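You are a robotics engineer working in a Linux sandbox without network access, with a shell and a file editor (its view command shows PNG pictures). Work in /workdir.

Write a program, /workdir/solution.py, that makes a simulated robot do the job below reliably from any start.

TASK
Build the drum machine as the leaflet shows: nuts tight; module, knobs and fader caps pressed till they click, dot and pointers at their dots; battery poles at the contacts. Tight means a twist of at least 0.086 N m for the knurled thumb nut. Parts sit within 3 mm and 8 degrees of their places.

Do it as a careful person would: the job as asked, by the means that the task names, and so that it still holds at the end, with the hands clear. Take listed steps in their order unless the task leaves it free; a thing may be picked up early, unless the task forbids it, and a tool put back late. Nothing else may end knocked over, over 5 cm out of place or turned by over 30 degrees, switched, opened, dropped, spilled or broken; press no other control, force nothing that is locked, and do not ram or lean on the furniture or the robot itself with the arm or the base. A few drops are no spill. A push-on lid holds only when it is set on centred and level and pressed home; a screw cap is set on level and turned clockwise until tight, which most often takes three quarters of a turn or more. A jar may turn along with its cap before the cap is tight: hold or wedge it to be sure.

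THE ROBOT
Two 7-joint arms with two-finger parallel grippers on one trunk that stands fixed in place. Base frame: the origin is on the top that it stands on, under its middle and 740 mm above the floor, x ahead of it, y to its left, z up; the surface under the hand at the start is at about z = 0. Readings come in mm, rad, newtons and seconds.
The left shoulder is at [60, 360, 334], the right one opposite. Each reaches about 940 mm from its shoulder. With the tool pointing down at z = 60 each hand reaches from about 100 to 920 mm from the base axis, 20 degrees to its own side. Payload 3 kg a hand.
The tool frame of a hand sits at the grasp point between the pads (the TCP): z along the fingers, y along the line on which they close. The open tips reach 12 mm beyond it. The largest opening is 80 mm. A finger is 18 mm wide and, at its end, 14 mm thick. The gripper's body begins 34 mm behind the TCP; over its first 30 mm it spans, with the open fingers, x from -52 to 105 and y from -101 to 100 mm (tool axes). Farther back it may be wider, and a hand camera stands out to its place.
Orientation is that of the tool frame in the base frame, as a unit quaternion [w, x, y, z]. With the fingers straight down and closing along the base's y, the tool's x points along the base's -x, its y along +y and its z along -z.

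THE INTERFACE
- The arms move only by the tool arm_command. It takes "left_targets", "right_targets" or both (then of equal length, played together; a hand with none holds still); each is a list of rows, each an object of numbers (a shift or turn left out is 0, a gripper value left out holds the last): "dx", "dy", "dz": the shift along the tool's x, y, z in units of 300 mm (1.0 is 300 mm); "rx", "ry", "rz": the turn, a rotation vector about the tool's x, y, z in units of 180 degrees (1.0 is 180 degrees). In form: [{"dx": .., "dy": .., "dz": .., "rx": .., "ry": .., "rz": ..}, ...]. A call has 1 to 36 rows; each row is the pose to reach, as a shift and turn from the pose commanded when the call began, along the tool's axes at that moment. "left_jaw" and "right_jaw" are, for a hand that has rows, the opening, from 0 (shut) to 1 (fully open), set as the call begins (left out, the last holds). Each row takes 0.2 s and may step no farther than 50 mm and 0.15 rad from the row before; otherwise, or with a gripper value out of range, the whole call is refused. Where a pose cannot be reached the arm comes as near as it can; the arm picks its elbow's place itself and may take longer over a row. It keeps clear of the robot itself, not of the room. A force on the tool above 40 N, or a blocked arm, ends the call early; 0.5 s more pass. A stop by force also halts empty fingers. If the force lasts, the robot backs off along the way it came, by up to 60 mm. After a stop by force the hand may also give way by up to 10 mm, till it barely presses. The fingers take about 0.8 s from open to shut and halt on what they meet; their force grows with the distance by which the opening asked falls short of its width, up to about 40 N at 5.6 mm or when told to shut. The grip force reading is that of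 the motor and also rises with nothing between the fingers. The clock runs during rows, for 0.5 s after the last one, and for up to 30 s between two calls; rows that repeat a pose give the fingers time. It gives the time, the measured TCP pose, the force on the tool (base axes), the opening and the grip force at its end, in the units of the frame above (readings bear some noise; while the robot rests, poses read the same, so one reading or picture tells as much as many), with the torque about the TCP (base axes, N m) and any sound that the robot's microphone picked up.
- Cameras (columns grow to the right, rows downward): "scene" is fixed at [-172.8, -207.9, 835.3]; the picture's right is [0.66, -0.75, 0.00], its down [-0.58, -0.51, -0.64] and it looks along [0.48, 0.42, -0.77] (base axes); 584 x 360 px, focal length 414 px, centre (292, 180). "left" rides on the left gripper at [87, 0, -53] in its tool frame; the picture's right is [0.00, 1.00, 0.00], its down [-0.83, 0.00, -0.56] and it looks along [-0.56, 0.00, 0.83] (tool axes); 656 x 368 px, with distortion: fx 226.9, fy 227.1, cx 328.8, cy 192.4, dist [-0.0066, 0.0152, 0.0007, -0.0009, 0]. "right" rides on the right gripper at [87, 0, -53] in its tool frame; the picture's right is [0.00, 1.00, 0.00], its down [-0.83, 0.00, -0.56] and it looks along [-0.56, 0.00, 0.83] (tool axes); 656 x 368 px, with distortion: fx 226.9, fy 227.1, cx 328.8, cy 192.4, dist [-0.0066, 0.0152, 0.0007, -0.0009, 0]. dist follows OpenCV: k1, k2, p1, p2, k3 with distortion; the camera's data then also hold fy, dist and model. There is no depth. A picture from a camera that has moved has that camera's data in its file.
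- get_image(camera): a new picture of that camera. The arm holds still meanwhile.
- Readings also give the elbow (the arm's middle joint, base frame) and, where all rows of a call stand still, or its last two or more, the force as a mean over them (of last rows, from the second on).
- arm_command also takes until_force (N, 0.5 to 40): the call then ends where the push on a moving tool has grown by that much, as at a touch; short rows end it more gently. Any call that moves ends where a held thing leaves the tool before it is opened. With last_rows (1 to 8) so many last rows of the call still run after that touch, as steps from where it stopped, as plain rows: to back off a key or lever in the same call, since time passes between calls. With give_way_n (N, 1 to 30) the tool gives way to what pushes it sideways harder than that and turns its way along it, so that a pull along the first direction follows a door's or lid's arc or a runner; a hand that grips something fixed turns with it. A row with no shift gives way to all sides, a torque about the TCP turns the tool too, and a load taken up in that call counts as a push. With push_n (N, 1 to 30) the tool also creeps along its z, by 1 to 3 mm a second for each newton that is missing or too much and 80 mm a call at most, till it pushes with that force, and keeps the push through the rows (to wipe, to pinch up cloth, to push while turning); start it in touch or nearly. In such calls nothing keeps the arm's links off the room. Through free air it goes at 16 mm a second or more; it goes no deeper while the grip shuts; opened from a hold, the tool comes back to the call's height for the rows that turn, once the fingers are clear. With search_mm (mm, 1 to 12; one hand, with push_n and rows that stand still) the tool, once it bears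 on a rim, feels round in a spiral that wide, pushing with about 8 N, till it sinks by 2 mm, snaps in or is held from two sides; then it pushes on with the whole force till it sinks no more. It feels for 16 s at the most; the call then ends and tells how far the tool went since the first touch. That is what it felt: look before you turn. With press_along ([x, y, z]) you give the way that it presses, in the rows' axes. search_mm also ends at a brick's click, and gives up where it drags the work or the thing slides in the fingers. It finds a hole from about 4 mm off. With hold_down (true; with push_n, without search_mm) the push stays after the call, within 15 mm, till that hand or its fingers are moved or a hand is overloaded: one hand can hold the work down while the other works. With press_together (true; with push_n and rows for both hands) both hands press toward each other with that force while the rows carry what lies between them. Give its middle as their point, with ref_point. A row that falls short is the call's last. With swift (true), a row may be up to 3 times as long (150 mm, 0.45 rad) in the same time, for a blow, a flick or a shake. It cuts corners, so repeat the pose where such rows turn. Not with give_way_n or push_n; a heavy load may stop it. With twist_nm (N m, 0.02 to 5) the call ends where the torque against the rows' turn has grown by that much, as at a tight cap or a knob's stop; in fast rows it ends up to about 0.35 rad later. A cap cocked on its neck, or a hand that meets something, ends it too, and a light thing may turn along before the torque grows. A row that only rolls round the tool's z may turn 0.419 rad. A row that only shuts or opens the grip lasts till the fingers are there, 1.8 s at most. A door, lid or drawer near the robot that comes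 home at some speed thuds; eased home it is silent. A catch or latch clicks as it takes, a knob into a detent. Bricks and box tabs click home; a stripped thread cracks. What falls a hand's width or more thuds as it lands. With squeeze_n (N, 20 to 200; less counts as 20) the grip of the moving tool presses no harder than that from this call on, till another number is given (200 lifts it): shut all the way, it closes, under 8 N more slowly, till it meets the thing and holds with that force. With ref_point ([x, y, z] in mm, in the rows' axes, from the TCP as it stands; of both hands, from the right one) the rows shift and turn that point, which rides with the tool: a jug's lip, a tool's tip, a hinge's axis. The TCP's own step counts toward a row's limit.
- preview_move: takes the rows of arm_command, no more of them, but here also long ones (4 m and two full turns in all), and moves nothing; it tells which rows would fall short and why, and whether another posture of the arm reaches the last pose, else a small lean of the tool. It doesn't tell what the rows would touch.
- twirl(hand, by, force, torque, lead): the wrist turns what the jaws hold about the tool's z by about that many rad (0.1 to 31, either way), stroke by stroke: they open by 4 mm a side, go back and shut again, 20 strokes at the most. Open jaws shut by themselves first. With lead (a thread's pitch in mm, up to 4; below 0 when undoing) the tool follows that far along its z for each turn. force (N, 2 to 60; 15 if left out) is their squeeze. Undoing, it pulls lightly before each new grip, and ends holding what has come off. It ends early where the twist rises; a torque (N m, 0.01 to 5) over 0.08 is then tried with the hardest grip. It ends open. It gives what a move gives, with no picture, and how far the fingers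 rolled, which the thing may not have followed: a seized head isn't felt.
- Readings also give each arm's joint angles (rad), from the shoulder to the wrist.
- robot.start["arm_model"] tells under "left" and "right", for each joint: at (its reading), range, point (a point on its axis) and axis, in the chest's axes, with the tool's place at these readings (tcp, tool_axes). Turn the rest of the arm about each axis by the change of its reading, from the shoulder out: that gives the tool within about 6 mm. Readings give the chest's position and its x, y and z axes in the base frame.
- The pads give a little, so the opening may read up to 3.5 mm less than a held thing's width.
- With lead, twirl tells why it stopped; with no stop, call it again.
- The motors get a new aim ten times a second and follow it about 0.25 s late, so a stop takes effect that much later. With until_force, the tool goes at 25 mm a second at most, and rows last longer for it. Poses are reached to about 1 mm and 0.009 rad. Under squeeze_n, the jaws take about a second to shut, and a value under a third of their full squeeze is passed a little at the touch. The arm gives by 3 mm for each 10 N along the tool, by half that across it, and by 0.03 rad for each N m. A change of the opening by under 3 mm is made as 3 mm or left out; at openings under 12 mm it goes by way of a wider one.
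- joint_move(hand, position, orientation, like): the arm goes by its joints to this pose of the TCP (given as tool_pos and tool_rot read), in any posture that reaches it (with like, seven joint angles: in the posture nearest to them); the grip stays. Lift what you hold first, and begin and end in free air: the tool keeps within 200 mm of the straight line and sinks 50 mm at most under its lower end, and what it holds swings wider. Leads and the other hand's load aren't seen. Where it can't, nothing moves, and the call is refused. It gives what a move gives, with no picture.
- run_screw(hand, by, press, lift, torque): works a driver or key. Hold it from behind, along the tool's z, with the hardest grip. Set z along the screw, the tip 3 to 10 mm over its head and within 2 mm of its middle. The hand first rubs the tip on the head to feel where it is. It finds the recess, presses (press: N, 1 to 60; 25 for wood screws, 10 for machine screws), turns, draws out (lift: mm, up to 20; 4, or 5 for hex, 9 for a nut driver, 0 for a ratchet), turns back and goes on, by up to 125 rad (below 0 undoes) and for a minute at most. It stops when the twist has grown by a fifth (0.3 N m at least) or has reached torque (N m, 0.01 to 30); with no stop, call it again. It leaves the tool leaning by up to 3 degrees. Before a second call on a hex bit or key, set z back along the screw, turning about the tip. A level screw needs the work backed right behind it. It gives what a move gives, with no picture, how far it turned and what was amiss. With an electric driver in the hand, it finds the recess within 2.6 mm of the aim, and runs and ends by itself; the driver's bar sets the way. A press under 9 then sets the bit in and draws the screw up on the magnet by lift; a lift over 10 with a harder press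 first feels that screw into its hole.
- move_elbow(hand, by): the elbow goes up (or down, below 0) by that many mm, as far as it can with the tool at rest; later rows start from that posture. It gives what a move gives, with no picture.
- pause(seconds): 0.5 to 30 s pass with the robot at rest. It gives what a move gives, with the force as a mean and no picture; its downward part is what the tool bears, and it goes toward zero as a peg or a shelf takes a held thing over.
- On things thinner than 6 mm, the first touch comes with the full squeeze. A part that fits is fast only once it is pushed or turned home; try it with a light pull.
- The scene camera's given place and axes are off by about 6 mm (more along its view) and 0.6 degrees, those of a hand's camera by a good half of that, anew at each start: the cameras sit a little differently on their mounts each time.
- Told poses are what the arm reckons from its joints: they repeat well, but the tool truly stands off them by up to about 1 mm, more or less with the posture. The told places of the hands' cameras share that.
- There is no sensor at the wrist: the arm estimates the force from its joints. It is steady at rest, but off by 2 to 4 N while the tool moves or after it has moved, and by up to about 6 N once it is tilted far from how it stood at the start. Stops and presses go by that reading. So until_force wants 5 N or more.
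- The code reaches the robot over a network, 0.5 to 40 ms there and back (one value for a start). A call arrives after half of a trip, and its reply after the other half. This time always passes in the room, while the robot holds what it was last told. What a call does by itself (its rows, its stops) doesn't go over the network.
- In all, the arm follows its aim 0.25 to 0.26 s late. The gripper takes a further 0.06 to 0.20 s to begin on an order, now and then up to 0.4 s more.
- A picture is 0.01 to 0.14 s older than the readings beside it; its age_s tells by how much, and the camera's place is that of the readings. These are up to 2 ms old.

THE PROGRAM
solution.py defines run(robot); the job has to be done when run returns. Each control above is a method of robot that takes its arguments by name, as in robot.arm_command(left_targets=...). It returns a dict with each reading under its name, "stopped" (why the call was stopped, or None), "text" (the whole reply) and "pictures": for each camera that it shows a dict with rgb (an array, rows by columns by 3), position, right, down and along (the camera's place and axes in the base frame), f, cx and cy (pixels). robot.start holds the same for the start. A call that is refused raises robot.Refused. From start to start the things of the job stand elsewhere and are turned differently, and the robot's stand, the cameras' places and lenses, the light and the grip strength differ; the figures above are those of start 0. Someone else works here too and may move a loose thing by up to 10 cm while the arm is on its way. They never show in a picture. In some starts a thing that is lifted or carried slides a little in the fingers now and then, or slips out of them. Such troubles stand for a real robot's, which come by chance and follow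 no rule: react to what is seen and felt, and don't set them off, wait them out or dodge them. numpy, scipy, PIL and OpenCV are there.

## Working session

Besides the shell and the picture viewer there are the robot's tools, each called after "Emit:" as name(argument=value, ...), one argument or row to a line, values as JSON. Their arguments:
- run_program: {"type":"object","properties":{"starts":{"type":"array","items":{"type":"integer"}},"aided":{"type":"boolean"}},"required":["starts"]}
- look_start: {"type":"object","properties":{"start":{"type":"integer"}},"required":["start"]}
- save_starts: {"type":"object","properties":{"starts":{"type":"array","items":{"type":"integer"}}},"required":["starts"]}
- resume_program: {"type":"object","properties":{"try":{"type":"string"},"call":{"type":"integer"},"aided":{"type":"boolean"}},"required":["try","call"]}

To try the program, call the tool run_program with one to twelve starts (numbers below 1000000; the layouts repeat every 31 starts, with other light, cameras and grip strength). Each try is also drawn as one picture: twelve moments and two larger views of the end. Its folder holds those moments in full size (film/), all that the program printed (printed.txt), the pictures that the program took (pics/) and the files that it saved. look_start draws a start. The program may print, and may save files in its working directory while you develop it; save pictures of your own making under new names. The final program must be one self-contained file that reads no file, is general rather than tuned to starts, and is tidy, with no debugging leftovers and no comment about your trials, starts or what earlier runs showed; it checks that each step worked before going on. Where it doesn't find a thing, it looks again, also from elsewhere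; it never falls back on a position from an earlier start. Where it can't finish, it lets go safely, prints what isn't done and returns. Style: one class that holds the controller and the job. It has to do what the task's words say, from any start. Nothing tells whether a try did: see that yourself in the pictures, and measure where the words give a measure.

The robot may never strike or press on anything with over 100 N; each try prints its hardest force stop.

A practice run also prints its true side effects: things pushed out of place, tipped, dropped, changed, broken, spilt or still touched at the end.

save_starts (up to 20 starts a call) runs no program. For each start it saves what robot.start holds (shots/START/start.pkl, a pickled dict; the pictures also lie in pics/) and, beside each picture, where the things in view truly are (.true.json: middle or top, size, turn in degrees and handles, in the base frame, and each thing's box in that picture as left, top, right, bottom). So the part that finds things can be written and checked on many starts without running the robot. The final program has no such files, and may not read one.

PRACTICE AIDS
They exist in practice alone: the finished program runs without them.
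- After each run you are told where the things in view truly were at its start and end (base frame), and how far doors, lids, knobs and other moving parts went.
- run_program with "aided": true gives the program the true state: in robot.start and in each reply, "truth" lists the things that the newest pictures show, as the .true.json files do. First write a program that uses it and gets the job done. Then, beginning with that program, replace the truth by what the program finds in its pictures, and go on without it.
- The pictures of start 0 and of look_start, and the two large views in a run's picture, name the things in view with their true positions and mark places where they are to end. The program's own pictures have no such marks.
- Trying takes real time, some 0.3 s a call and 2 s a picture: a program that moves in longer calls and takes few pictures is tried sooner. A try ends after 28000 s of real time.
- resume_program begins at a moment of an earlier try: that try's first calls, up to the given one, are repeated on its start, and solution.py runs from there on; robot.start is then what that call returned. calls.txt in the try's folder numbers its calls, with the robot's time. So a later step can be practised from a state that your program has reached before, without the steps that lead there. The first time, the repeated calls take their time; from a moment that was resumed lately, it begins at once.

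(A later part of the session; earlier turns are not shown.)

```bash
cd /workdir; cat src/00_head.py src/10_geom.py src/20_kin.py src/25_room.py
```

```text
"""Builds the drum machine kit with two arms, from their cameras and force readings alone.

Lengths are in mm, joint angles in rad and yaws in degrees. A pose is a 4x4 matrix in the base
frame. The case's frame lies on the table under its middle, with x along the row of knobs and y
toward them; a part's frame lies under its middle and is parallel to the case's once it is fitted.
"""
from itertools import product
from types import SimpleNamespace

import cv2
import numpy as np
from scipy import ndimage
from scipy.sparse.csgraph import shortest_path
from scipy.spatial.transform import Rotation

HANDS = ("left", "right")
POINTING_DOWN = np.diag([-1.0, 1.0, -1.0, 1.0])
ON_TABLE = np.eye(6)[[0, 1, 5]]     # the twists that a standing thing can make
TIP = 12.0          # finger tips beyond the tool's origin
FINGER = 14.0       # thickness of a finger at its end
FULL_OPENING = 80.0
CAMERA = np.array([87.0, 0.0, -53.0])
GAMMA = 2.2         # of the pictures
SURVEY_HEIGHT = 440.0
SURVEY_SPOTS = {"left": [(230, 650), (440, 640), (650, 520), (650, 190), (400, 270), (170, 160)],
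                "right": [(170, -140), (390, -60), (650, -120), (650, -430), (440, -400), (270, -520)]}

ROOM_GAP = 2.5      # least room to other things where a hand works
WAY_GAP = 15.0      # and on its way there
ROBOT_GAP = 20.0    # least room to the robot's own body
SWING_GAP = 55.0    # and what a move by the joints needs
GRIP_ROOM = 6.0     # between each open finger and the part that it is to take
CARRY_HEIGHT = 75.0     # of a carried part's foot: over all of the kit
LOW_CARRY_HEIGHT = 62.0     # close to its own shoulder, a hand cannot lift higher
ATTEMPTS = 14       # at each step of the job

# The arm stretched upright, from the shoulder: elbow, wrist from the elbow, tool from the wrist.
UPPER_ARM = np.array([82.5, 0.0, 316.0])
FOREARM = np.array([-82.5, 0.0, 384.0])
WRIST = np.array([-88.0, 0.0, 207.0])

# Spheres that cover an arm and its hand, as (link, x, y, z, radius). Link 2 is placed from the
# shoulder, 3 from the elbow, 4 and 5 from the wrist and 6 is the tool's frame.
ARM_SPHERES = np.array(
    [(0, 0, y, 0, 58) for y in (-62, 62)] + [(2, 0, 0, z, 60) for z in (110, 210)]
    + [(2, 82, y, 316, 58) for y in (-50, 50)] + [(3, -82, 0, z, 58) for z in (80, 150)]
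    + [(4, 0, 55, -120, 42), (4, 0, 62, -10, 52), (5, 0, 0, 0, 52)]
    + [(6, 0, 0, -240, 48), (6, 0, 0, -185, 48), (6, 0, 0, -130, 53)] + [(6, 0, y, -66, 32) for y in (-72, -36, 0, 36, 72)]
    + [(6, 0, y, z, 16) for y in (-87, 87) for z in (-48, -85)]
    + [(6, -32, 0, -65, 22), (6, 55, 0, -70, 20), (6, 92, 0, -66, 21)], float)
# Those of a shut finger, as (x, y, z, radius) in the tool's frame.
FINGER_SPHERES = np.array([(-4, 7, 5, 7.5), (4, 7, 5, 7.5), (0, 9, -7, 10), (0, 14, -22, 14)], float)
# The camera's post between the arms.
POST_SPHERES = np.array([(0, 0, 0, 53), (0, 0, 40, 46)]
                        + [(x, y, 91, 16) for x in range(-123, 58, 18) for y in (-14, 14)]
                        + [(-0.255 * z, 0, 100 + z, 22) for z in range(0, 900, 30)], float)

# The map of the room: its corner, cell size and extent, and the heights at which it is carved.
MAP_CORNER = np.array([-100.0, -1000.0])
MAP_CELL = 5.0
MAP_SHAPE = (200, 420)
MAP_LEVELS = np.r_[0:130:10, 140:300:20].astype(float)
LEAFLET_LEAN = 27.0

# The kit, in the case's frame.
SWITCHES = [(x, y) for y in (-18.0, -64.0) for x in (-43.0, 0.0, 43.0)]
STUDS = [(-92.0, 75.0), (92.0, -75.0), (92.0, 75.0), (-92.0, -75.0)]
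SHAFTS = [(x, 68.0) for x in (-54.0, -18.0, 18.0, 54.0)]
STEMS = [(-87.0, -13.0), (87.0, 12.0)]
SOCKET = (46.0, 29.0)
HOLDER = (-32.0, 29.0)
HANDLE = (0.0, 29.0)

# The job in the leaflet's order: each part's kind and colour, and where its foot is to be.
STEPS = [SimpleNamespace(kind=kind, colour=colour, seat=(*place, height)) for kind, colours, places, height in [
    ("module", ["purple"], [SOCKET], 17.2),
    ("battery", ["orange"], [HOLDER], 18.0),
    ("pad", ["blue", "yellow", "red", "red", "blue", "yellow"], SWITCHES, 28.0),
    ("plate", ["cream"], [(0.0, 0.0)], 36.0),
    ("nut", ["yellow"] * 4, STUDS, 39.0),
    ("knob", ["black", "teal", "black", "teal"], SHAFTS, 40.0),
    ("cap", ["orange"] * 2, STEMS, 40.0)] for colour, place in zip(colours, places)]

# How the parts are handled. tips: height of the finger tips over the foot. grips: yaws of the tool
# on the part. turn: degrees by which the part may sit turned. entry, rest: height of the foot where
# the part meets its seat, and where it is let go or pressed. push: newtons that make it click.
# free: by how much the jaws open to let go of it.
HANDLING = {kind: SimpleNamespace(tips=tips, grips=grips, turn=turn, entry=entry, rest=rest, push=push, free=free)
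            for kind, tips, grips, turn, entry, rest, push, free in [
                ("module", 7.5, (0, 180), 360, 24.0, 18.2, 24, 5.0),
                ("battery", 10.0, (0, 180), 360, 28.0, 18.0, 0, 3.8),
                ("pad", 11.0, (0, 90, 180, 270), 90, 36.0, 30.0, 0, 5.0),
                ("plate", 5.5, (0, 180), 360, 52.0, 36.0, 0, 8.0),
                ("nut", 3.0, range(0, 360, 30), 30, 47.0, 43.5, 0, 9.0),
                ("knob", 5.0, (35, 50, 130, 145, 215, 230, 310, 325), 360, 52.0, 41.3, 24, 6.0),
                ("cap", 3.0, (0, 90, 180, 270), 180, 49.0, 40.9, 14, 8.0)]}
FREE_RUN = 2060.0       # degrees that a nut runs down its stud before it bears
NUT_TORQUE = 0.13       # N m, half as much again as a tight nut needs
PITCH = 0.8

# Solids as (length, width, foot, top, x, y, radius of the edges); a width of 0 makes a cylinder.
SOLIDS = {
    "pad": [(30.0, 30.0, 0.0, 17.6, 0, 0, 1.5), (34.0, 34.0, 0.0, 2.5, 0, 0, 0.3)],
    "nut": [(17.4, 0, 0.0, 12.0, 0, 0, 0.5)],
    "knob": [(18.3, 0, 0.0, 17.0, 0, 0, 0.5)],
    "cap": [(20.0, 13.0, 0.0, 14.0, 0, 0, 0.5)],
    "module": [(39.7, 17.6, 5.5, 15.1, 0, 0, 0.7)],
    "battery": [(45.6, 25.6, 0.0, 17.1, 1.5, 0, 2.0)],
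    "plate": [(207.7, 179.9, 0.0, 3.1, 0, 0, 0.0), (55.8, 17.8, 3.1, 17.7, *HANDLE, 0.0)],
    "case": [(11.6, 185.5, 0.0, 38.7, x, 0, 1.5) for x in (-111.2, 111.2)] + [(210.0, 181.7, 0.0, 35.2, 0, 0, 0.0)],
}
# Colours beside the table's own, as (least hue, greatest hue, least saturation); see _tint.
COLOURS = {"red": (-12, 14, 0.7), "orange": (-55, 10, 0.3), "yellow": (-88, -51, 0.27), "blue": (95, 135, 0.35),
           "teal": (140, 181, 0.22), "purple": (45, 80, 0.33)}
# The small parts: how many there are of each, and by how many degrees each can turn and look the same.
STOCK = {("module", "purple"): 1, ("battery", "orange"): 1, ("pad", "red"): 2, ("pad", "blue"): 2,
         ("pad", "yellow"): 2, ("nut", "yellow"): 4, ("knob", "black"): 2, ("knob", "teal"): 2, ("cap", "orange"): 2}
SYMMETRY = {"pad": 90, "cap": 180, "module": 180, "battery": 180, "nut": 0, "knob": 0}
# Marks that tell which way a part faces: points on them, and the tint that they stand out by.
MARKS = {
    "module": ([(-12.5 + x, y, 15.1) for x in (-2, 0, 2) for y in (-2, 0, 2)], (0, -1, 0)),
    "battery": ([(x, y, 17.1) for x in (-19, -16) for y in (-7, 0, 7)], (0, 1, -1)),
    "knob": ([(x, y, 17.0) for x in (-0.7, 0, 0.7) for y in (4, 5, 6, 7, 8)], (0, 0, 1)),
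}
# Where a part's colour does not cover all of it.
COLOURED = {"battery": [(36.0, 25.6, 0.0, 17.1, 6.0, 0, 0.0)]}
# The case with all that it may come to hold.
BULK = {"case": [(234.0, 186.0, 0.0, 39.0, 0, 0, 0.0), (202.0, 168.0, 39.0, 54.0, 0, 0, 0.0),
                 (127.0, 19.0, 54.0, 57.0, 0, 68.0, 0.0)]}


class DrumMachineBuilder:
    """The controller of the two arms and the assembly job."""

    class Trouble(Exception):
        """A step did not work out."""

    def __init__(self, robot):
        self.robot = robot
        self.state = robot.start
        self.arms = {hand: self._read_arm(hand) for hand in HANDS}
        self.aim = {hand: self._tool(hand) for hand in HANDS}
        self.mount = {camera: np.zeros(6) for camera in (*HANDS, "scene")}
        self.held = dict.fromkeys(HANDS)
        self.lost = None
        self.barred = []
        self.gauged = None
        self.parked = set()
        self.clicks = 0
        self.table_tint = {}
        self.case = None
        self.loose = []
        self.done = []
        self.wall = 700.0
        self.solid = np.ones((len(MAP_LEVELS), *MAP_SHAPE), bool)
        self.distances = np.zeros(self.solid.shape, np.float32)

    # ------------------------------------------------------------------ geometry

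    @staticmethod
    def _pose(x=0.0, y=0.0, z=0.0, yaw=0.0, pitch=0.0):
        pose = np.eye(4)
        pose[:3, :3] = Rotation.from_euler("ZY", [yaw, pitch], degrees=True).as_matrix()
        pose[:3, 3] = x, y, z
        return pose

    @classmethod
    def _down(cls, x, y, z, yaw=0.0, pitch=0.0):
        """A tool pose with the fingers down; at yaw 0 the camera is on the side of -x."""
        return cls._pose(x, y, z, yaw, pitch) @ POINTING_DOWN

    @staticmethod
    def _shifted(pose, x=0.0, y=0.0, z=0.0):
        pose = pose.copy()
        pose[:3, 3] += x, y, z
        return pose

    @staticmethod
    def _twisted(pose, twist):
        """The pose shifted by twist[:3] and turned about its origin by twist[3:] (degrees)."""
        pose = pose.copy()
        pose[:3, :3] = cv2.Rodrigues(np.radians(twist[3:6]))[0] @ pose[:3, :3]
        pose[:3, 3] += twist[:3]
        return pose

    @staticmethod
    def _between(start, end):
        """The twist, in base axes, that takes one pose to another."""
        turn = Rotation.from_matrix(end[:3, :3] @ start[:3, :3].T).as_rotvec(degrees=True)
        return np.r_[end[:3, 3] - start[:3, 3], turn]

    @staticmethod
    def _apply(pose, points):
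        return np.asarray(points, float) @ pose[:3, :3].T + pose[:3, 3]

    @staticmethod
    def _yaw(pose):
        return np.degrees(np.arctan2(-pose[0, 1], pose[1, 1]))

    @staticmethod
    def _ring(length, width, x=0.0, y=0.0, z=0.0):
        """Corners of a level rectangle, or of a circle if the width is 0, anticlockwise."""
        if width:
            flat = np.array([[1, -1], [1, 1], [-1, 1], [-1, -1]]) * [length / 2, width / 2]
        else:
            angles = np.linspace(0, 2 * np.pi, 24, endpoint=False)
            flat = np.c_[np.cos(angles), np.sin(angles)] * length / 2
        return np.c_[flat + [x, y], np.full(len(flat), z)]

    @classmethod
    def _corners(cls, solid):
        length, width, foot, top, x, y = solid[:6]
        return np.vstack([cls._ring(length, width, x, y, z) for z in (foot, top)])

    @staticmethod
    def _along(ring, spacing, margin=0.0):
        """Points on a closed polygon with their directions, as rows of six numbers."""
        rows = []
        for start, end in zip(ring, np.roll(ring, -1, axis=0)):
            length = np.linalg.norm(end - start)
            count = max(1, int((length - 2 * margin) / spacing))
            steps = margin + (np.arange(count) + 0.5) * (length - 2 * margin) / count
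            way = (end - start) / length
            rows.append(np.c_[start + steps[:, None] * way, np.tile(way, (count, 1))])
        return np.vstack(rows)

    # ------------------------------------------------------------------ kinematics

    def _read_arm(self, hand):
        """Shoulder, joint ranges and the signs that mirror this arm into a common convention."""
        model = self.robot.start["arm_model"][hand]
        mirror = np.sign(model["axis"][0][2])
        signs = np.array([mirror, 1, mirror, 1, mirror, 1, mirror])
        shoulder = np.array(model["point"][1]) + [0, 0, self.robot.start["chest position"][2]]
        return SimpleNamespace(shoulder=shoulder, signs=signs, side=np.sign(shoulder[1]),
                               limits=np.sort(np.array(model["range"]) * signs[:, None]))

    def _joints(self, hand):
        return np.array(self.state[hand + "_joint angles"]) * self.arms[hand].signs

    def _tool(self, hand):
        w, x, y, z = self.state[hand + "_tool_rot"]
        pose = np.eye(4)
        pose[:3, :3] = Rotation.from_quat([x, y, z, w]).as_matrix()
        pose[:3, 3] = self.state[hand + "_tool_pos"]
        return pose

    @staticmethod
    def _turns(axis, angles):
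        """Rotation matrices about y or z, one for each angle."""
        cos, sin = np.cos(angles), np.sin(angles)
        zero, one = np.zeros_like(cos), np.ones_like(cos)
        rows = ([cos, -sin, zero, sin, cos, zero, zero, zero, one] if axis == "z"
                else [cos, zero, sin, zero, one, zero, -sin, zero, cos])
        return np.stack(rows, -1).reshape(-1, 3, 3)

    def _chain(self, hand, joints):
        """Link rotations, elbow, wrist and tool poses for rows of joint angles."""
        joints = np.atleast_2d(joints)
        links, turn = [], np.eye(3)
        for axis, angles in zip("zyzyzyz", joints.T):
            turn = turn @ self._turns(axis, angles)
            links.append(turn)
        elbow = self.arms[hand].shoulder + links[2] @ UPPER_ARM
        wrist = elbow + links[3] @ FOREARM
        tool = np.tile(np.eye(4), (len(joints), 1, 1))
        tool[:, :3, :3], tool[:, :3, 3] = links[6], wrist + links[5] @ WRIST
        return SimpleNamespace(links=links, elbow=elbow, wrist=wrist, tool=tool)

    def _solve(self, hand, pose):
        """All postures that reach a pose, in closed form for a sweep of the last joint."""
        arm = self.arms[hand]
        q7 = np.tile(np.arange(*arm.limits[6], 0.02), 2)
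        branch = np.repeat([1, -1], len(q7) // 2)
        link6 = pose[:3, :3] @ self._turns("z", -q7)
        back = arm.shoulder - pose[:3, 3] + link6 @ WRIST
        upper, fore = np.linalg.norm(UPPER_ARM), np.linalg.norm(FOREARM)
        straight = np.arctan2(*UPPER_ARM[::2]) - np.arctan2(*FOREARM[::2])
        with np.errstate(invalid="ignore"):
            q4 = straight + np.arccos(((back ** 2).sum(1) - upper ** 2 - fore ** 2) / (2 * upper * fore))
            seen4 = -(self._turns("y", -q4) @ UPPER_ARM + FOREARM)
            seen6 = np.einsum("nji,nj->ni", link6, back)
            q6 = (branch * np.arccos(seen4[:, 2] / np.hypot(seen6[:, 0], seen6[:, 2]))
                  - np.arctan2(seen6[:, 0], seen6[:, 2]))
        seen5 = np.einsum("nij,nj->ni", self._turns("y", q6), seen6)
        q5 = np.arctan2(0.0, seen4[:, 0]) - np.arctan2(seen5[:, 1], seen5[:, 0])
        link3 = link6 @ self._turns("y", -q6) @ self._turns("z", -q5) @ self._turns("y", -q4)
        found = []
        for lean in (1, -1):
            q1 = np.arctan2(lean * link3[:, 1, 2], lean * link3[:, 0, 2])
            q2 = lean * np.arccos(np.clip(link3[:, 2, 2], -1, 1))
            q3 = np.arctan2(lean * link3[:, 2, 1], -lean * link3[:, 2, 0])
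            found.append(np.c_[q1, q2, q3, q4, q5, q6, q7])
        found = np.vstack(found)
        found[:, :6] = (found[:, :6] + np.pi) % (2 * np.pi) - np.pi
        return found[((found >= arm.limits[:, 0]) & (found <= arm.limits[:, 1])).all(1)]

    def _strain(self, hand, joints):
        """How awkward postures are: twisted, with the elbow low, or near a joint's end."""
        limits = self.arms[hand].limits
        slack = np.minimum(joints - limits[:, 0], limits[:, 1] - joints)
        slack[:, 3] = np.minimum(2 * slack[:, 3], joints[:, 3] - 0.45)
        sideways = np.abs(self._chain(hand, joints).links[3][:, 2, 1])
        return (0.3 * np.abs(joints[:, 2]) + 0.5 * np.abs(joints[:, 4]) + 4 * sideways ** 2
                + 40 * (np.maximum(0.25 - slack, 0) ** 2).sum(1))

    # ------------------------------------------------------------------ room to move in

    def _spheres(self, hand, joints, opening=FULL_OPENING, load=None):
        """Middles and radii of the spheres that cover an arm, its fingers and points of a load."""
        chain = self._chain(hand, joints)
        fingers = FINGER_SPHERES + [0, opening / 2, 0, 0]
        extra = [fingers, fingers * [1, -1, 1, 1]] + ([] if load is None else [np.c_[load, np.ones(len(load))]])
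        model = np.vstack([ARM_SPHERES, np.insert(np.vstack(extra), 0, 6, axis=1)])
        link = model[:, 0].astype(int)
        shoulder = np.broadcast_to(self.arms[hand].shoulder, chain.elbow.shape)
        origins = np.stack([shoulder] * 3 + [chain.elbow, chain.wrist, chain.wrist, chain.tool[:, :3, 3]], 1)
        turns = np.stack(chain.links, 1)
        return origins[:, link] + np.einsum("nsij,sj->nsi", turns[:, link], model[:, 1:4]), model[:, 4]

    def _base_spheres(self, hand):
        x, y, _ = self.arms[hand].shoulder
        return np.array([(x - 75, y, 40, 85), (x, y, 20, 78), (x, y, 60, 81), (x, y, 100, 81), (x, y, 140, 81),
                         (x, y, 180, 80), (x, y, 240, 64), (x, y, 300, 62)], float)

    @staticmethod
    def _gap(middles, radii, others):
        """For each row of spheres, the least distance to some other spheres."""
        squares = ((middles ** 2).sum(2)[..., None] - 2 * middles @ others[:, :3].T + (others[:, :3] ** 2).sum(1))
        return (np.sqrt(np.maximum(squares, 0)) - radii[:, None] - others[:, 3]).min((1, 2))

    def _robot_gap(self, hand, middles, radii, other_joints=None):
        """How far an arm stays from the other one and from its own base."""
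        other = self._other(hand)
        theirs, sizes = self._spheres(other, self._joints(other) if other_joints is None else other_joints)
        rest = np.vstack([np.c_[theirs[0], sizes], self._base_spheres(other)])
        own = np.vstack([self._base_spheres(hand)] + [np.c_[middles[:1, :2].mean(1), [[62.0]]]])
        upper = np.linalg.norm(middles[:, 8:, None] - middles[:, None, :3], axis=3) - radii[8:, None] - radii[:3]
        return np.minimum.reduce([self._gap(middles, radii, rest), self._gap(middles[:, 8:], radii[8:], own),
                                  upper.min((1, 2))])

    def _room_gap(self, middles, radii, ignore=()):
        """How far spheres stay from the wall, the post, what the map holds and the things of the kit."""
        gap = np.minimum((self.wall - middles[..., 0] - radii).min(1), self._gap(middles, radii, POST_SPHERES))
        middles, radii = middles[:, 4:], radii[4:]
        cells = np.round((middles[..., :2] - MAP_CORNER) / MAP_CELL).astype(int)
        cells = np.clip(cells, 0, np.array(MAP_SHAPE) - 1)
        above = np.maximum(middles[..., 2] - MAP_LEVELS[:, None, None] - 10, 0)
        mapped = np.hypot(self.distances[:, cells[..., 0], cells[..., 1]], above).min(0)
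        gap = np.minimum(gap, (mapped - radii).min(1))
        low = middles[..., 2].min(0) - radii < 110
        if low.any():
            for thing in self._things():
                if not any(thing is other for other in ignore):
                    gap = np.minimum(gap, (self._distance(thing, middles[:, low]) - radii[low]).min(1))
        return gap

    def _distance(self, thing, points):
        """Distances of points from a thing, below zero inside it."""
        local = (points - thing.pose[:3, 3]) @ thing.pose[:3, :3]
        least = np.inf
        for length, width, foot, top, x, y, _ in BULK.get(thing.kind, SOLIDS[thing.kind]):
            out = np.abs(local - [x, y, (foot + top) / 2]) - [length / 2, width / 2, (top - foot) / 2]
            if not width:
                out[..., :2] = np.stack([np.linalg.norm(local[..., :2], axis=-1) - length / 2, -np.abs(out[..., 1])], -1)
            least = np.minimum(least, np.linalg.norm(np.maximum(out, 0), axis=-1) + np.minimum(out.max(-1), 0))
        return least

    def _things(self):
        return self.loose + ([self.case] if self.case else [])

    @staticmethod
    def _other(hand):
        return HANDS[hand == "left"]
```

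```bash
cd /workdir; cat src/30_motion.py src/35_travel.py
```

```text
    # ------------------------------------------------------------------ moves

    def _call(self, control, **arguments):
        try:
            self.state = getattr(self.robot, control)(**arguments)
        except self.robot.Refused as refusal:
            raise self.Trouble(f"{control} was refused: {refusal}") from refusal
        self.clicks += any(sound in self.state["text"].partition("heard:")[2] for sound in ("snap", "click"))
        for hand, held in self.held.items():
            if held and (self.state[hand + "_width"] < held.width - 5 or "left the tool" in str(self.state["stopped"])):
                self.held[hand], self.lost = None, SimpleNamespace(thing=held.thing, hand=hand)
                raise self.Trouble(f"the {held.thing.kind} slipped out of the fingers")
        return self.state

    def _play(self, hand, poses, opening=None, **options):
        """Takes a hand through poses in one call, and keeps track of the pose last commanded."""
        start = self.aim[hand]
        rows = []
        for pose in poses:
            twist = self._between(start, pose).reshape(2, 3) @ start[:3, :3] / [[300.0], [180.0]]
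            rows.append(dict(zip(("dx", "dy", "dz", "rx", "ry", "rz"), twist.ravel().tolist())))
        options[hand + "_targets"] = rows
        if opening is not None:
            options[hand + "_jaw"] = float(np.clip(opening / FULL_OPENING, 0, 1))
        reply = self._call("arm_command", **options)
        cut = reply["stopped"] or "push_n" in options or "out of reach" in reply["text"]
        self.aim[hand] = self._tool(hand) if cut else poses[-1]
        return reply

    def _line(self, hand, *corners, step=40.0, rest=1, **options):
        """Moves a hand straight from pose to pose, by so many mm a row, and rests at the last for some rows."""
        poses = []
        for start, end in zip((self.aim[hand], *corners), corners):
            twist = self._between(start, end)
            count = int(np.ceil(max(np.linalg.norm(twist[:3]) / step, np.linalg.norm(twist[3:]) / 7.5, 1)))
            poses += [self._twisted(start, twist * row / count) for row in range(1, count + 1)]
        return self._play(hand, poses + poses[-1:] * rest, **options)

    def _align(self, hand, pose):
        """Brings a hand level with a pose more closely than one move does, by coming in anew where it is off."""
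        for _ in range(8):
            miss = self._between(self._tool(hand), pose)[:2]
            off = np.abs(miss) > 0.25
            if not off.any():
                return
            aim = self._shifted(self.aim[hand], *(0.4 * miss * off))
            self._play(hand, [self._shifted(aim, *(-3.0 * np.sign(miss) * off)), aim, aim])

    def _jaws(self, hand, opening, **options):
        self._play(hand, [self.aim[hand]], opening, **options)
        return self.state[hand + "_width"]

    def _swing(self, hand, pose, joints):
        """Goes by the joints to a pose, in the posture given; tells whether the robot took that on."""
        x, y, z, w = Rotation.from_matrix(pose[:3, :3]).as_quat().tolist()
        try:
            reply = self._call("joint_move", hand=hand, position=pose[:3, 3].tolist(), orientation=[w, x, y, z],
                               like=(joints * self.arms[hand].signs).tolist())
        except self.Trouble:
            return False
        self.aim[hand] = self._tool(hand) if reply["stopped"] else pose
        return True

    # ------------------------------------------------------------------ postures and routes

    def _reach(self, hand, poses, opening=FULL_OPENING, load=None, ignore=(), other_joints=None, near=None):
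        """The best posture in which a hand can go straight through some poses, or None.

        It is given for the last pose, with a cost for strain, tight room and the way from near.
        """
        if any(goal.hand == hand and (np.abs(self._between(goal.pose, poses[-1])) < [25] * 3 + [10] * 3).all()
               for goal in self.barred):
            return None
        joints = self._solve(hand, poses[0])
        joints = joints[(np.abs(joints[:, 2]) < 1.8) & (joints[:, 1] > -0.9)]
        if not len(joints):
            return None
        joints = joints[np.argsort(self._strain(hand, joints))]
        joints = np.vstack([joints[:2], joints[2::4]])[:60]
        cost = np.zeros(len(joints))
        for index, pose in enumerate(poses):
            if index:
                options = self._solve(hand, pose)
                if not len(options):
                    return None
                apart = np.abs(joints[:, None] - options).sum(2)
                joints, cost = options[apart.argmin(1)], np.where(apart.min(1) < 1.3, cost, np.inf)
            middles, radii = self._spheres(hand, joints, opening, load)
            robot = self._robot_gap(hand, middles, radii, other_joints)
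            floor = (middles[..., 2] - radii)[:, :len(ARM_SPHERES)].min(1)
            room = np.minimum(self._room_gap(middles, radii, ignore), floor - 2)
            cost += (self._strain(hand, joints) + 4 * np.maximum(1 - robot / (SWING_GAP + 20), 0) ** 2
                     + 3 * np.maximum(1 - room / 15, 0) ** 2) / len(poses)
            cost[(robot < ROBOT_GAP) | (room < ROOM_GAP)] = np.inf
            if not np.isfinite(cost).any():
                return None
        if near is not None:
            cost += 0.08 * np.abs(joints - near).sum(1)
        return SimpleNamespace(cost=cost.min(), joints=joints[cost.argmin()], pose=poses[-1], hand=hand)

    @staticmethod
    def _cheapest(options):
        return min((option for option in options if option), key=lambda option: option.cost, default=None)

    def _carried(self, hand):
        """The hand's opening, and points in its frame that outline what it holds."""
        held = self.held[hand]
        return self.state[hand + "_width"], held and self._outline(held.thing.kind, held.pose)

    def _outline(self, kind, pose):
        rings = [self._ring(length, width or length, x, y, foot) for length, width, foot, _, x, y, _ in SOLIDS[kind]]
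        return self._apply(pose, np.vstack([self._along(ring, 25.0)[:, :3] for ring in rings] + rings))

    def _leg(self, hand, start, end):
        """The least gaps, to the robot and to the room, on the straight way between two postures."""
        ends = self._chain(hand, [start, end]).tool[:, :3, 3]
        count = int(max(np.abs(end - start).max() / 0.07, np.linalg.norm(ends[1] - ends[0]) / 14, 1)) + 2
        joints = np.linspace(start, end, count)
        middles, radii = self._spheres(hand, joints, *self._carried(hand))
        floor = (middles[..., 2] - radii).min(1)
        tools = self._chain(hand, joints).tool
        astray = np.linalg.norm(tools[:, :3, 3] - np.linspace(*ends, count), axis=1).max()
        tame = astray < 150 and tools[:, 2, 3].min() > ends[:, 2].min() - 30 and tools[:, 2, 2].max() < -0.6
        robot = self._robot_gap(hand, middles, radii).min()
        tame &= robot > SWING_GAP or abs(end[4] - start[4]) < 0.9
        return SimpleNamespace(robot=robot, tame=tame, tools=tools,
                               room=min(self._room_gap(middles, radii).min(), floor.min() - 5))

    def _stopovers(self, hand, start, end, count):
        """Postures with the tool down, scattered along the way between two others."""
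        random = np.random.default_rng(count)
        found = []
        for share in np.clip(random.uniform(-0.25, 1.25, count), 0, 1):
            scatter = random.uniform(0, count / 200)
            joints = start + share * (end - start)
            tool = self._chain(hand, joints).tool[0]
            x, y, yaw = [*tool[:2, 3], self._yaw(tool)] + scatter * random.normal(0, [130, 130, 40])
            height = max(tool[2, 3], 2 * CARRY_HEIGHT * random.uniform(0.6, 1.0)) + 300 * random.uniform() ** 2
            found += self._nearest(hand, self._down(x, y, min(height, 600), yaw), joints + scatter * random.normal(0, 0.4, 7))
        return found

    def _nearest(self, hand, pose, joints):
        """The posture for a pose that is most like another, in a list that is empty if there is none."""
        options = self._solve(hand, pose)
        return list(options[np.argsort(np.abs(options - joints).sum(1) + 0.3 * self._strain(hand, options))[:1]])

    def _exits(self, hand, joints):
        """Postures a little way off from one, and those by which a wrist that is turned over turns back."""
        tool = self._chain(hand, joints).tool[0]
        found = [near for x, y, z in product((-70, 0, 70), (-70, 0, 70), (0, 45))
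                 for near in self._nearest(hand, self._shifted(tool, x, y, z), joints)]
        if abs(joints[4]) > 1.2:
            toward = np.arctan2(*(tool[:2, 3] - self.arms[hand].shoulder[:2])[::-1])
            middle = self.arms[hand].limits[6].mean()
            found += [(toward + turn, 0.1, 0.0, 2.5, np.sign(joints[4]) * 2.75 * share, 0.54 - 1.08 * share,
                       last + (middle - last) * (1 - share) / 2)
                      for turn in (-1.0, -0.5, 0.0, 0.5, 1.0) for share in (0.0, 0.5, 1.0) for last in (joints[6], middle)]
        return found

    def _roomy(self, hand, postures):
        """Those of some postures that have room about them."""
        postures = np.reshape(postures, (-1, 7))
        middles, radii = self._spheres(hand, postures, *self._carried(hand))
        return postures[(self._robot_gap(hand, middles, radii) > ROBOT_GAP + 15) & (self._room_gap(middles, radii) > WAY_GAP)]

    def _route(self, hand, goal):
        """The quickest chain of postures to a goal whose legs are all clear, as (posture, leg)."""
        start = self._joints(hand)
        ends = [self._leg(hand, joints, joints) for joints in (start, goal)]
        nodes = np.array([start, goal])
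        legs = {}
        for count, longest in ((0, np.inf), (50, np.inf), (200, 1.5), (300, 1.2)):
            if count:
                exits = self._exits(hand, start) + self._exits(hand, goal) if len(nodes) == 2 else []
                nodes = np.vstack([nodes, self._roomy(hand, exits + self._stopovers(hand, start, goal, count))])
            places = self._chain(hand, nodes).tool[:, :3, 3]
            spans = np.abs(nodes[:, None] - nodes).max(2)
            costs = 1.0 + spans + 0.002 * np.linalg.norm(places[:, None] - places, axis=2)
            costs[(spans > longest) | (np.abs(nodes[:, None, 4] - nodes[:, 4]) > (1.6 if count else 3.5))] = np.inf
            for _ in range(1 + count):
                before = shortest_path(costs, indices=0, return_predecessors=True)[1]
                if before[1] < 0:
                    break
                chain = [1]
                while chain[0]:
                    chain.insert(0, before[chain[0]])
                pairs = list(zip(chain, chain[1:]))
                for pair in pairs:
                    leg = legs[pair] = legs.get(pair) or self._leg(hand, *nodes[list(pair)])
                    tight = [ends[node] for node in pair if node < 2]
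                    if (not leg.tame or leg.room < min([WAY_GAP] + [end.room - 1.5 for end in tight])
                            or leg.robot < min([ROBOT_GAP + 12] + [end.robot - 3 for end in tight])):
                        costs[pair] = np.inf
                if all(np.isfinite(costs[pair]) for pair in pairs):
                    return [(nodes[pair[1]], legs[pair]) for pair in pairs]
        raise self.Trouble(f"the {hand} hand has no clear way")

    def _travel(self, goal):
        """Takes a hand to a goal as _reach gives it: by the joints, or by rows close to the robot."""
        hand = goal.hand
        try:
            route = self._route(hand, goal.joints)
            self.parked.discard(hand)
            for joints, leg in route:
                pose = goal.pose if joints is route[-1][0] else leg.tools[-1]
                if leg.robot < SWING_GAP or not self._swing(hand, pose, joints):
                    self._follow(hand, [*leg.tools[1:-1], pose])
                self._expect_at(hand, pose)
        except self.Trouble:
            self.barred += [] if self.lost else [goal]
            raise

    def _follow(self, hand, poses):
        """Goes by rows along a dense trail of poses."""
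        rows = [self.aim[hand]]
        for pose, after in zip(poses, poses[1:]):
            step = self._between(rows[-1], after)
            if np.linalg.norm(step[:3]) > 40 or np.linalg.norm(step[3:]) > 8:
                rows.append(pose)
        rows.append(poses[-1])
        rows = [self._twisted(start, self._between(start, end) * share) for start, end in zip(rows, rows[1:])
                for share in ((0.5, 1.0) if np.linalg.norm(self._between(start, end)[3:]) > 8 else (1.0,))]
        for first in range(0, len(rows), 18):
            if self._play(hand, rows[first:first + 18])["stopped"]:
                return

    def _expect_at(self, hand, pose):
        miss = self._between(self._tool(hand), pose)
        if self.state["stopped"] or np.linalg.norm(miss[:3]) > 6 or np.linalg.norm(miss[3:]) > 4:
            raise self.Trouble(f"the {hand} hand did not arrive: {self.state['stopped'] or 'it fell short'}")

    def _rest_posture(self, hand, point):
        """A posture up and out of the way, with the shoulder's slim side turned to a point."""
        arm = self.arms[hand]
        toward = np.arctan2(*(point[:2] - arm.shoulder[:2])[::-1])
        turn = arm.side * np.clip(arm.side * toward, -1.7, 0.3)
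        outward = arm.side * 0.95 - turn
        return np.array([turn, -0.12, outward, 1.1, 0.0, 2.04 + 0.12 * np.cos(outward), 0.0])

    def _park(self, hand, point):
        if hand in self.parked and np.linalg.norm(point[:2] - self.arms[hand].shoulder[:2]) > 480:
            return
        joints = self._rest_posture(hand, point)
        if np.abs(joints - self._joints(hand)).max() > 0.15:
            self._travel(SimpleNamespace(hand=hand, joints=joints, pose=self._chain(hand, joints).tool[0]))
        self.parked.add(hand)

    def _look(self, hand, x, y, height=SURVEY_HEIGHT):
        """A picture from about straight above a point, or None if the camera cannot get there."""
        poses = [self._down(0, 0, 0, yaw, pitch) for yaw in range(0, 360, 30) for pitch in (30, 10)]
        poses = [self._shifted(pose, *([x, y, height] - pose[:3, :3] @ CAMERA)) for pose in poses]
        for pitched in (poses[::2], poses[1::2]):
            goal = self._cheapest(self._reach(hand, [pose], *self._carried(hand), near=self._joints(hand))
                                  for pose in pitched)
            if goal:
                self._travel(goal)
                return self._snap(hand)
        return None
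```

```bash
cd /workdir; cat src/40_vision.py src/45_case.py
```

```text
    # ------------------------------------------------------------------ pictures and model fits

    def _snap(self, camera):
        picture = self.robot.get_image(camera=camera)["pictures"][camera]
        rgb = picture["rgb"].astype(np.float32)
        view = SimpleNamespace(
            camera=camera, rgb=cv2.GaussianBlur(rgb, (0, 0), 0.6),
            light=cv2.GaussianBlur((rgb / 255) ** GAMMA, (0, 0), 0.6),
            centre=np.array(picture["position"], float),
            axes=np.stack([picture["right"], picture["down"], picture["along"]], 1),
            focal=np.array([picture["f"], picture.get("fy", picture["f"])]),
            middle=np.array([picture["cx"], picture["cy"]]),
            dist=np.array(picture.get("dist", np.zeros(5)), float), tool=None, width=0.0)
        if camera in HANDS:
            view.tool, view.width = self._tool(camera), self.state[camera + "_width"]
        return view

    def _eye(self, view, mount=None):
        """Place and axes of a view's camera, corrected by how it sits on its mount."""
        mount = self.mount[view.camera] if mount is None else mount
        return view.centre + view.axes @ mount[:3], view.axes @ cv2.Rodrigues(np.radians(mount[3:]))[0]

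    def _project(self, view, points, mount=None):
        """Pixels of points; those behind or far beside the camera land far outside the picture."""
        centre, axes = self._eye(view, mount)
        local = (np.asarray(points) - centre) @ axes
        depth = np.maximum(local[..., 2], 1.0)
        x, y = local[..., 0] / depth, local[..., 1] / depth
        k1, k2, p1, p2, k3 = view.dist
        square = np.minimum(x * x + y * y, 3.2)
        gain = 1 + square * (k1 + square * (k2 + square * k3))
        near = square < 3.2
        bent = np.stack([x * gain + near * (2 * p1 * x * y + p2 * (square + 2 * x * x)),
                         y * gain + near * (2 * p2 * x * y + p1 * (square + 2 * y * y))], -1)
        return np.clip(bent * view.focal + view.middle, -5000, 5000)

    def _backproject(self, view, pixel, height):
        """The point at a height that a pixel shows."""
        (fx, fy), (cx, cy) = view.focal, view.middle
        lens = np.array([[fx, 0, cx], [0, fy, cy], [0, 0, 1]])
        x, y = cv2.undistortPoints(np.array([[pixel]], float), lens, view.dist)[0, 0]
        centre, axes = self._eye(view)
        ray = axes @ [x, y, 1.0]
        return centre + ray * (height - centre[2]) / min(ray[2], -1e-3)

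    def _paint(self, view, hulls, grow=0):
        """Mask of the pixels covered by convex point sets."""
        mask = np.zeros(view.rgb.shape[:2], np.uint8)
        for points in hulls:
            pixels = cv2.convexHull(np.round(self._project(view, points) * 8).astype(np.int32))
            cv2.fillConvexPoly(mask, pixels, 1, shift=3)
        if grow:
            mask = cv2.dilate(mask, np.ones((2 * grow + 1,) * 2, np.uint8))
        return mask > 0

    def _hulls(self, kind, pose, shapes=SOLIDS):
        return [self._apply(pose, self._corners(solid)) for solid in shapes[kind]]

    def _finger_mask(self, view):
        """Pixels hidden by the camera's own fingers."""
        if view.tool is None:
            return np.zeros(view.rgb.shape[:2], bool)
        pieces = [[(9, 0, 12), (9, 14, 12), (9, 0, -5), (9, 14, -5)],
                  [(9, 8, -5), (9, 15, -5), (11, 10, -22), (11, 27, -22), (11, 10, -45), (11, 27, -45)]]
        return self._paint(view, [
            self._apply(view.tool, [(face * x, side * (y + view.width / 2), z)
                                    for x, y, z in piece for face in (1, -1)])
            for piece in pieces for side in (1, -1)], grow=3)

    @staticmethod
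    def _sample(image, pixels):
        pixels = np.asarray(pixels, np.float32)
        return cv2.remap(image, pixels[..., 0], pixels[..., 1], cv2.INTER_LINEAR,
                         borderMode=cv2.BORDER_REPLICATE)

    @staticmethod
    def _lookup(mask, pixels, outside):
        """A mask's values at pixels, and a given value at or beyond the picture's border."""
        column, row = np.moveaxis(np.round(pixels).astype(int), -1, 0)
        within = (column > 2) & (column < mask.shape[1] - 3) & (row > 2) & (row < mask.shape[0] - 3)
        return np.where(within, mask[row * within, column * within], outside)

    def _silhouette(self, view, solids, pose, spacing=1.5):
        """Edge points, in a part's frame, of the outline that its solids have in this view."""
        eye = self._apply(np.linalg.inv(pose), self._eye(view)[0])
        outlines = []
        for length, width, foot, top, x, y, radius in solids:
            core = self._corners((length - 2 * radius, max(0, width - 2 * radius), foot + radius, top - radius, x, y))
            pixels = self._project(view, self._apply(pose, core)).astype(np.float32)
            order = cv2.convexHull(pixels, clockwise=True, returnPoints=False)[:, 0]
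            rows = self._along(core[order], spacing, margin=1.0 if width else 0.0)
            out = np.cross(rows[:, :3] - eye, rows[:, 3:])
            rows[:, :3] += radius * out / np.linalg.norm(out, axis=1, keepdims=True)
            outlines.append(rows)
        if len(solids) > 1:
            flat = [self._project(view, self._apply(pose, self._corners(solid))) for solid in solids]
            hulls = [cv2.convexHull(pixels.astype(np.float32)) for pixels in flat]
            for index, rows in enumerate(outlines):
                outlines[index] = rows[[
                    all(cv2.pointPolygonTest(hull, pixel, True) < -1 for hull in hulls[:index] + hulls[index + 1:])
                    for pixel in self._project(view, self._apply(pose, rows[:, :3])).tolist()]]
        return np.vstack(outlines)

    def _edge_hits(self, view, image, pose, edges, reach, hidden, mount):
        """Searches across each model edge for the step in the picture that belongs to it.

        In an image of one channel the inner side has to be the brighter one; in a colour image
        the step is sought between the colours on its two sides.
        """
        pixels = self._project(view, self._apply(pose, edges[:, :3]), mount)
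        way = self._project(view, self._apply(pose, edges[:, :3] + 0.2 * edges[:, 3:]), mount) - pixels
        way /= np.linalg.norm(way, axis=1, keepdims=True) + 1e-9
        out = np.c_[-way[:, 1], way[:, 0]]
        offsets = np.arange(-reach - 1.5, reach + 1.51, 0.25)
        across = pixels[:, None] + offsets[:, None] * out[:, None]
        profile = sum(self._sample(image, across + step * way[:, None]) for step in (-1, 0, 1)) / 3
        level = profile.reshape(len(profile), -1).mean(1) + 0.004
        profile = (profile.T * 255 / GAMMA * level ** (1 / GAMMA - 1)).T
        if profile.ndim == 3:
            contrast = profile[:, :4].mean(1) - profile[:, -4:].mean(1)
            contrast /= np.linalg.norm(contrast, axis=1, keepdims=True) + 1e-6
            profile = np.einsum("nkc,nc->nk", profile, contrast)
        fall = profile[:, :-8] - profile[:, 8:]
        best = fall.argmax(1)
        peak = np.clip(best, 2, fall.shape[1] - 3)
        before, top, after = (fall[np.arange(len(peak)), peak + step] for step in (-2, 0, 2))
        offset = offsets[4 + peak] + 0.25 * (before - after) / np.minimum(before - 2 * top + after, -1e-3)
        visible = ~self._lookup(hidden, pixels, True)
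        return SimpleNamespace(edges=edges, pixels=pixels + offset[:, None] * out, out=out, visible=visible,
                               good=visible & (best == peak) & (top > 7))

    def _fit(self, shots, pose, freedoms, reaches, mount=None, stiffness=0.0):
        """Fits a pose, and a camera's mount if one is given, to the edges in some pictures.

        A shot is (view, image, function giving the model's edges for a pose, hidden pixels), and
        the freedoms are twists. Returns the pose, the mount and the share of edges that match.
        """
        freedoms = np.array(freedoms, float).reshape(-1, 6)
        count = len(freedoms)
        values = np.zeros(count + (0 if mount is None else 6))
        prior = np.r_[np.full(count, stiffness), [0.1] * 3, [1.0] * 3][:len(values)] + 1e-3

        def unpack(values):
            return (self._twisted(pose, values[:count] @ freedoms),
                    None if mount is None else mount + values[count:])

        def misses(values):
            placed, seat = unpack(values)
            return np.concatenate([
                ((self._project(shot[0], self._apply(placed, hit.edges[hit.good, :3]), seat)
                  - hit.pixels[hit.good]) * hit.out[hit.good]).sum(1) for shot, hit in zip(shots, hits)])

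        for reach in reaches:
            placed, seat = unpack(values)
            hits = [self._edge_hits(view, image, placed, edges(placed), reach, hidden, seat)
                    for view, image, edges, hidden in shots]
            for _ in range(3):
                miss = misses(values)
                slope = np.stack([(misses(values + step) - miss) / 0.01 for step in 0.01 * np.eye(len(values))], 1)
                weight = 1 / (1 + (miss / max(0.5, reach / 4)) ** 2)
                values = values - np.linalg.solve((slope.T * weight) @ slope + np.diag(prior),
                                                  (slope.T * weight) @ miss + prior * values)
        matched = int((np.abs(misses(values)) < 1.0).sum())
        placed, seat = unpack(values)
        return SimpleNamespace(pose=placed, mount=seat, matched=matched,
                               share=matched / max(1, sum(hit.visible.sum() for hit in hits)))


    # ------------------------------------------------------------------ models to fit

    def _part_shot(self, view, kind, hide=()):
        hidden = self._finger_mask(view) | self._paint(view, hide, grow=2)
        if kind == "plate":
            return view, view.light.min(2), lambda pose: self._plate_edges(view, pose), hidden
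        return view, view.light, lambda pose: self._silhouette(view, SOLIDS[kind], pose), hidden

    def _held_shot(self, view, kind):
        """A shot of a part in the fingers; of a box, only of the ends, which the grip leaves as they are."""
        _, image, edges, hidden = shot = self._part_shot(view, kind)
        if not SYMMETRY.get(kind):
            return shot

        def ends(pose):
            rows = edges(pose)
            return rows[np.abs(rows[:, 3:] @ pose[:3, :3].T @ view.tool[:3, 1]) > 0.7]

        return view, image, ends, hidden

    def _plate_edges(self, view, pose):
        """The plate's printed dots, and those edges of its face that hide their own walls."""
        top = SOLIDS["plate"][0][3]
        openings = [self._ring(32.2, 32.2, x, y, top) for x, y in SWITCHES]
        openings += [self._ring(5.3, 60.3, x, 0.0, top) for x, _ in STEMS]
        rows = np.vstack([self._along(self._ring(*SOLIDS["plate"][0][:2], z=top), 4.0, margin=2.0)]
                         + [self._along(ring[::-1], 2.5, margin=1.0) for ring in openings]
                         + [self._along(self._ring(8.4, 0, x, y, top)[::-1], 2.0) for x, y in SHAFTS])
        toward = self._apply(np.linalg.inv(pose), self._eye(view)[0]) - rows[:, :3]
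        rows = rows[toward[:, 0] * rows[:, 4] < toward[:, 1] * rows[:, 3]]
        return np.vstack([rows] + [self._along(self._ring(4.1, 0, x, 82.75, top)[::-2], 2.0) for x, _ in SHAFTS])

    def _board_edges(self):
        """Outlines of the bright things on the case's board."""
        rings = [self._ring(15.7, 15.7, x, y, 30.3) for x, y in SWITCHES]
        rings += [self._ring(9.4, 71.4, x, 0.0, 32.7) for x, _ in STEMS]
        rings.append(self._ring(37.6, 17.7, *SOCKET, 21.6))
        straight = [self._along(ring, 3.0, margin=2.0) for ring in rings]
        round_ = [self._along(self._ring(15.1, 0, x, y, 30.3), 3.0) for x, y in SHAFTS]
        return np.vstack(straight + round_)

    def _case_shots(self, view, hide=()):
        """Shots of the case's outline, and of its face as it is by now: the board or the plate."""
        fitted = [hull for step in self.done if step.kind != "plate" for hull in self._hulls(step.kind, self._seat(step))]
        hidden = self._finger_mask(view) | self._paint(view, [*hide, *fitted], grow=2)
        outline = view, view.light, lambda pose: self._silhouette(view, SOLIDS["case"], pose, 4.0), hidden
        for step in self.done:
            if step.kind == "plate":
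                return [outline, (view, view.light.min(2), lambda pose: self._plate_edges(
                    view, pose @ self._pose(*step.seat)) + [*step.seat, 0, 0, 0], hidden)]
        board = self._board_edges()
        return [outline, (view, view.light[..., 0].copy(), lambda pose: board, hidden)]

    def _seat(self, step, turn=0.0):
        return self.case.pose @ self._pose(*step.seat, turn)
```

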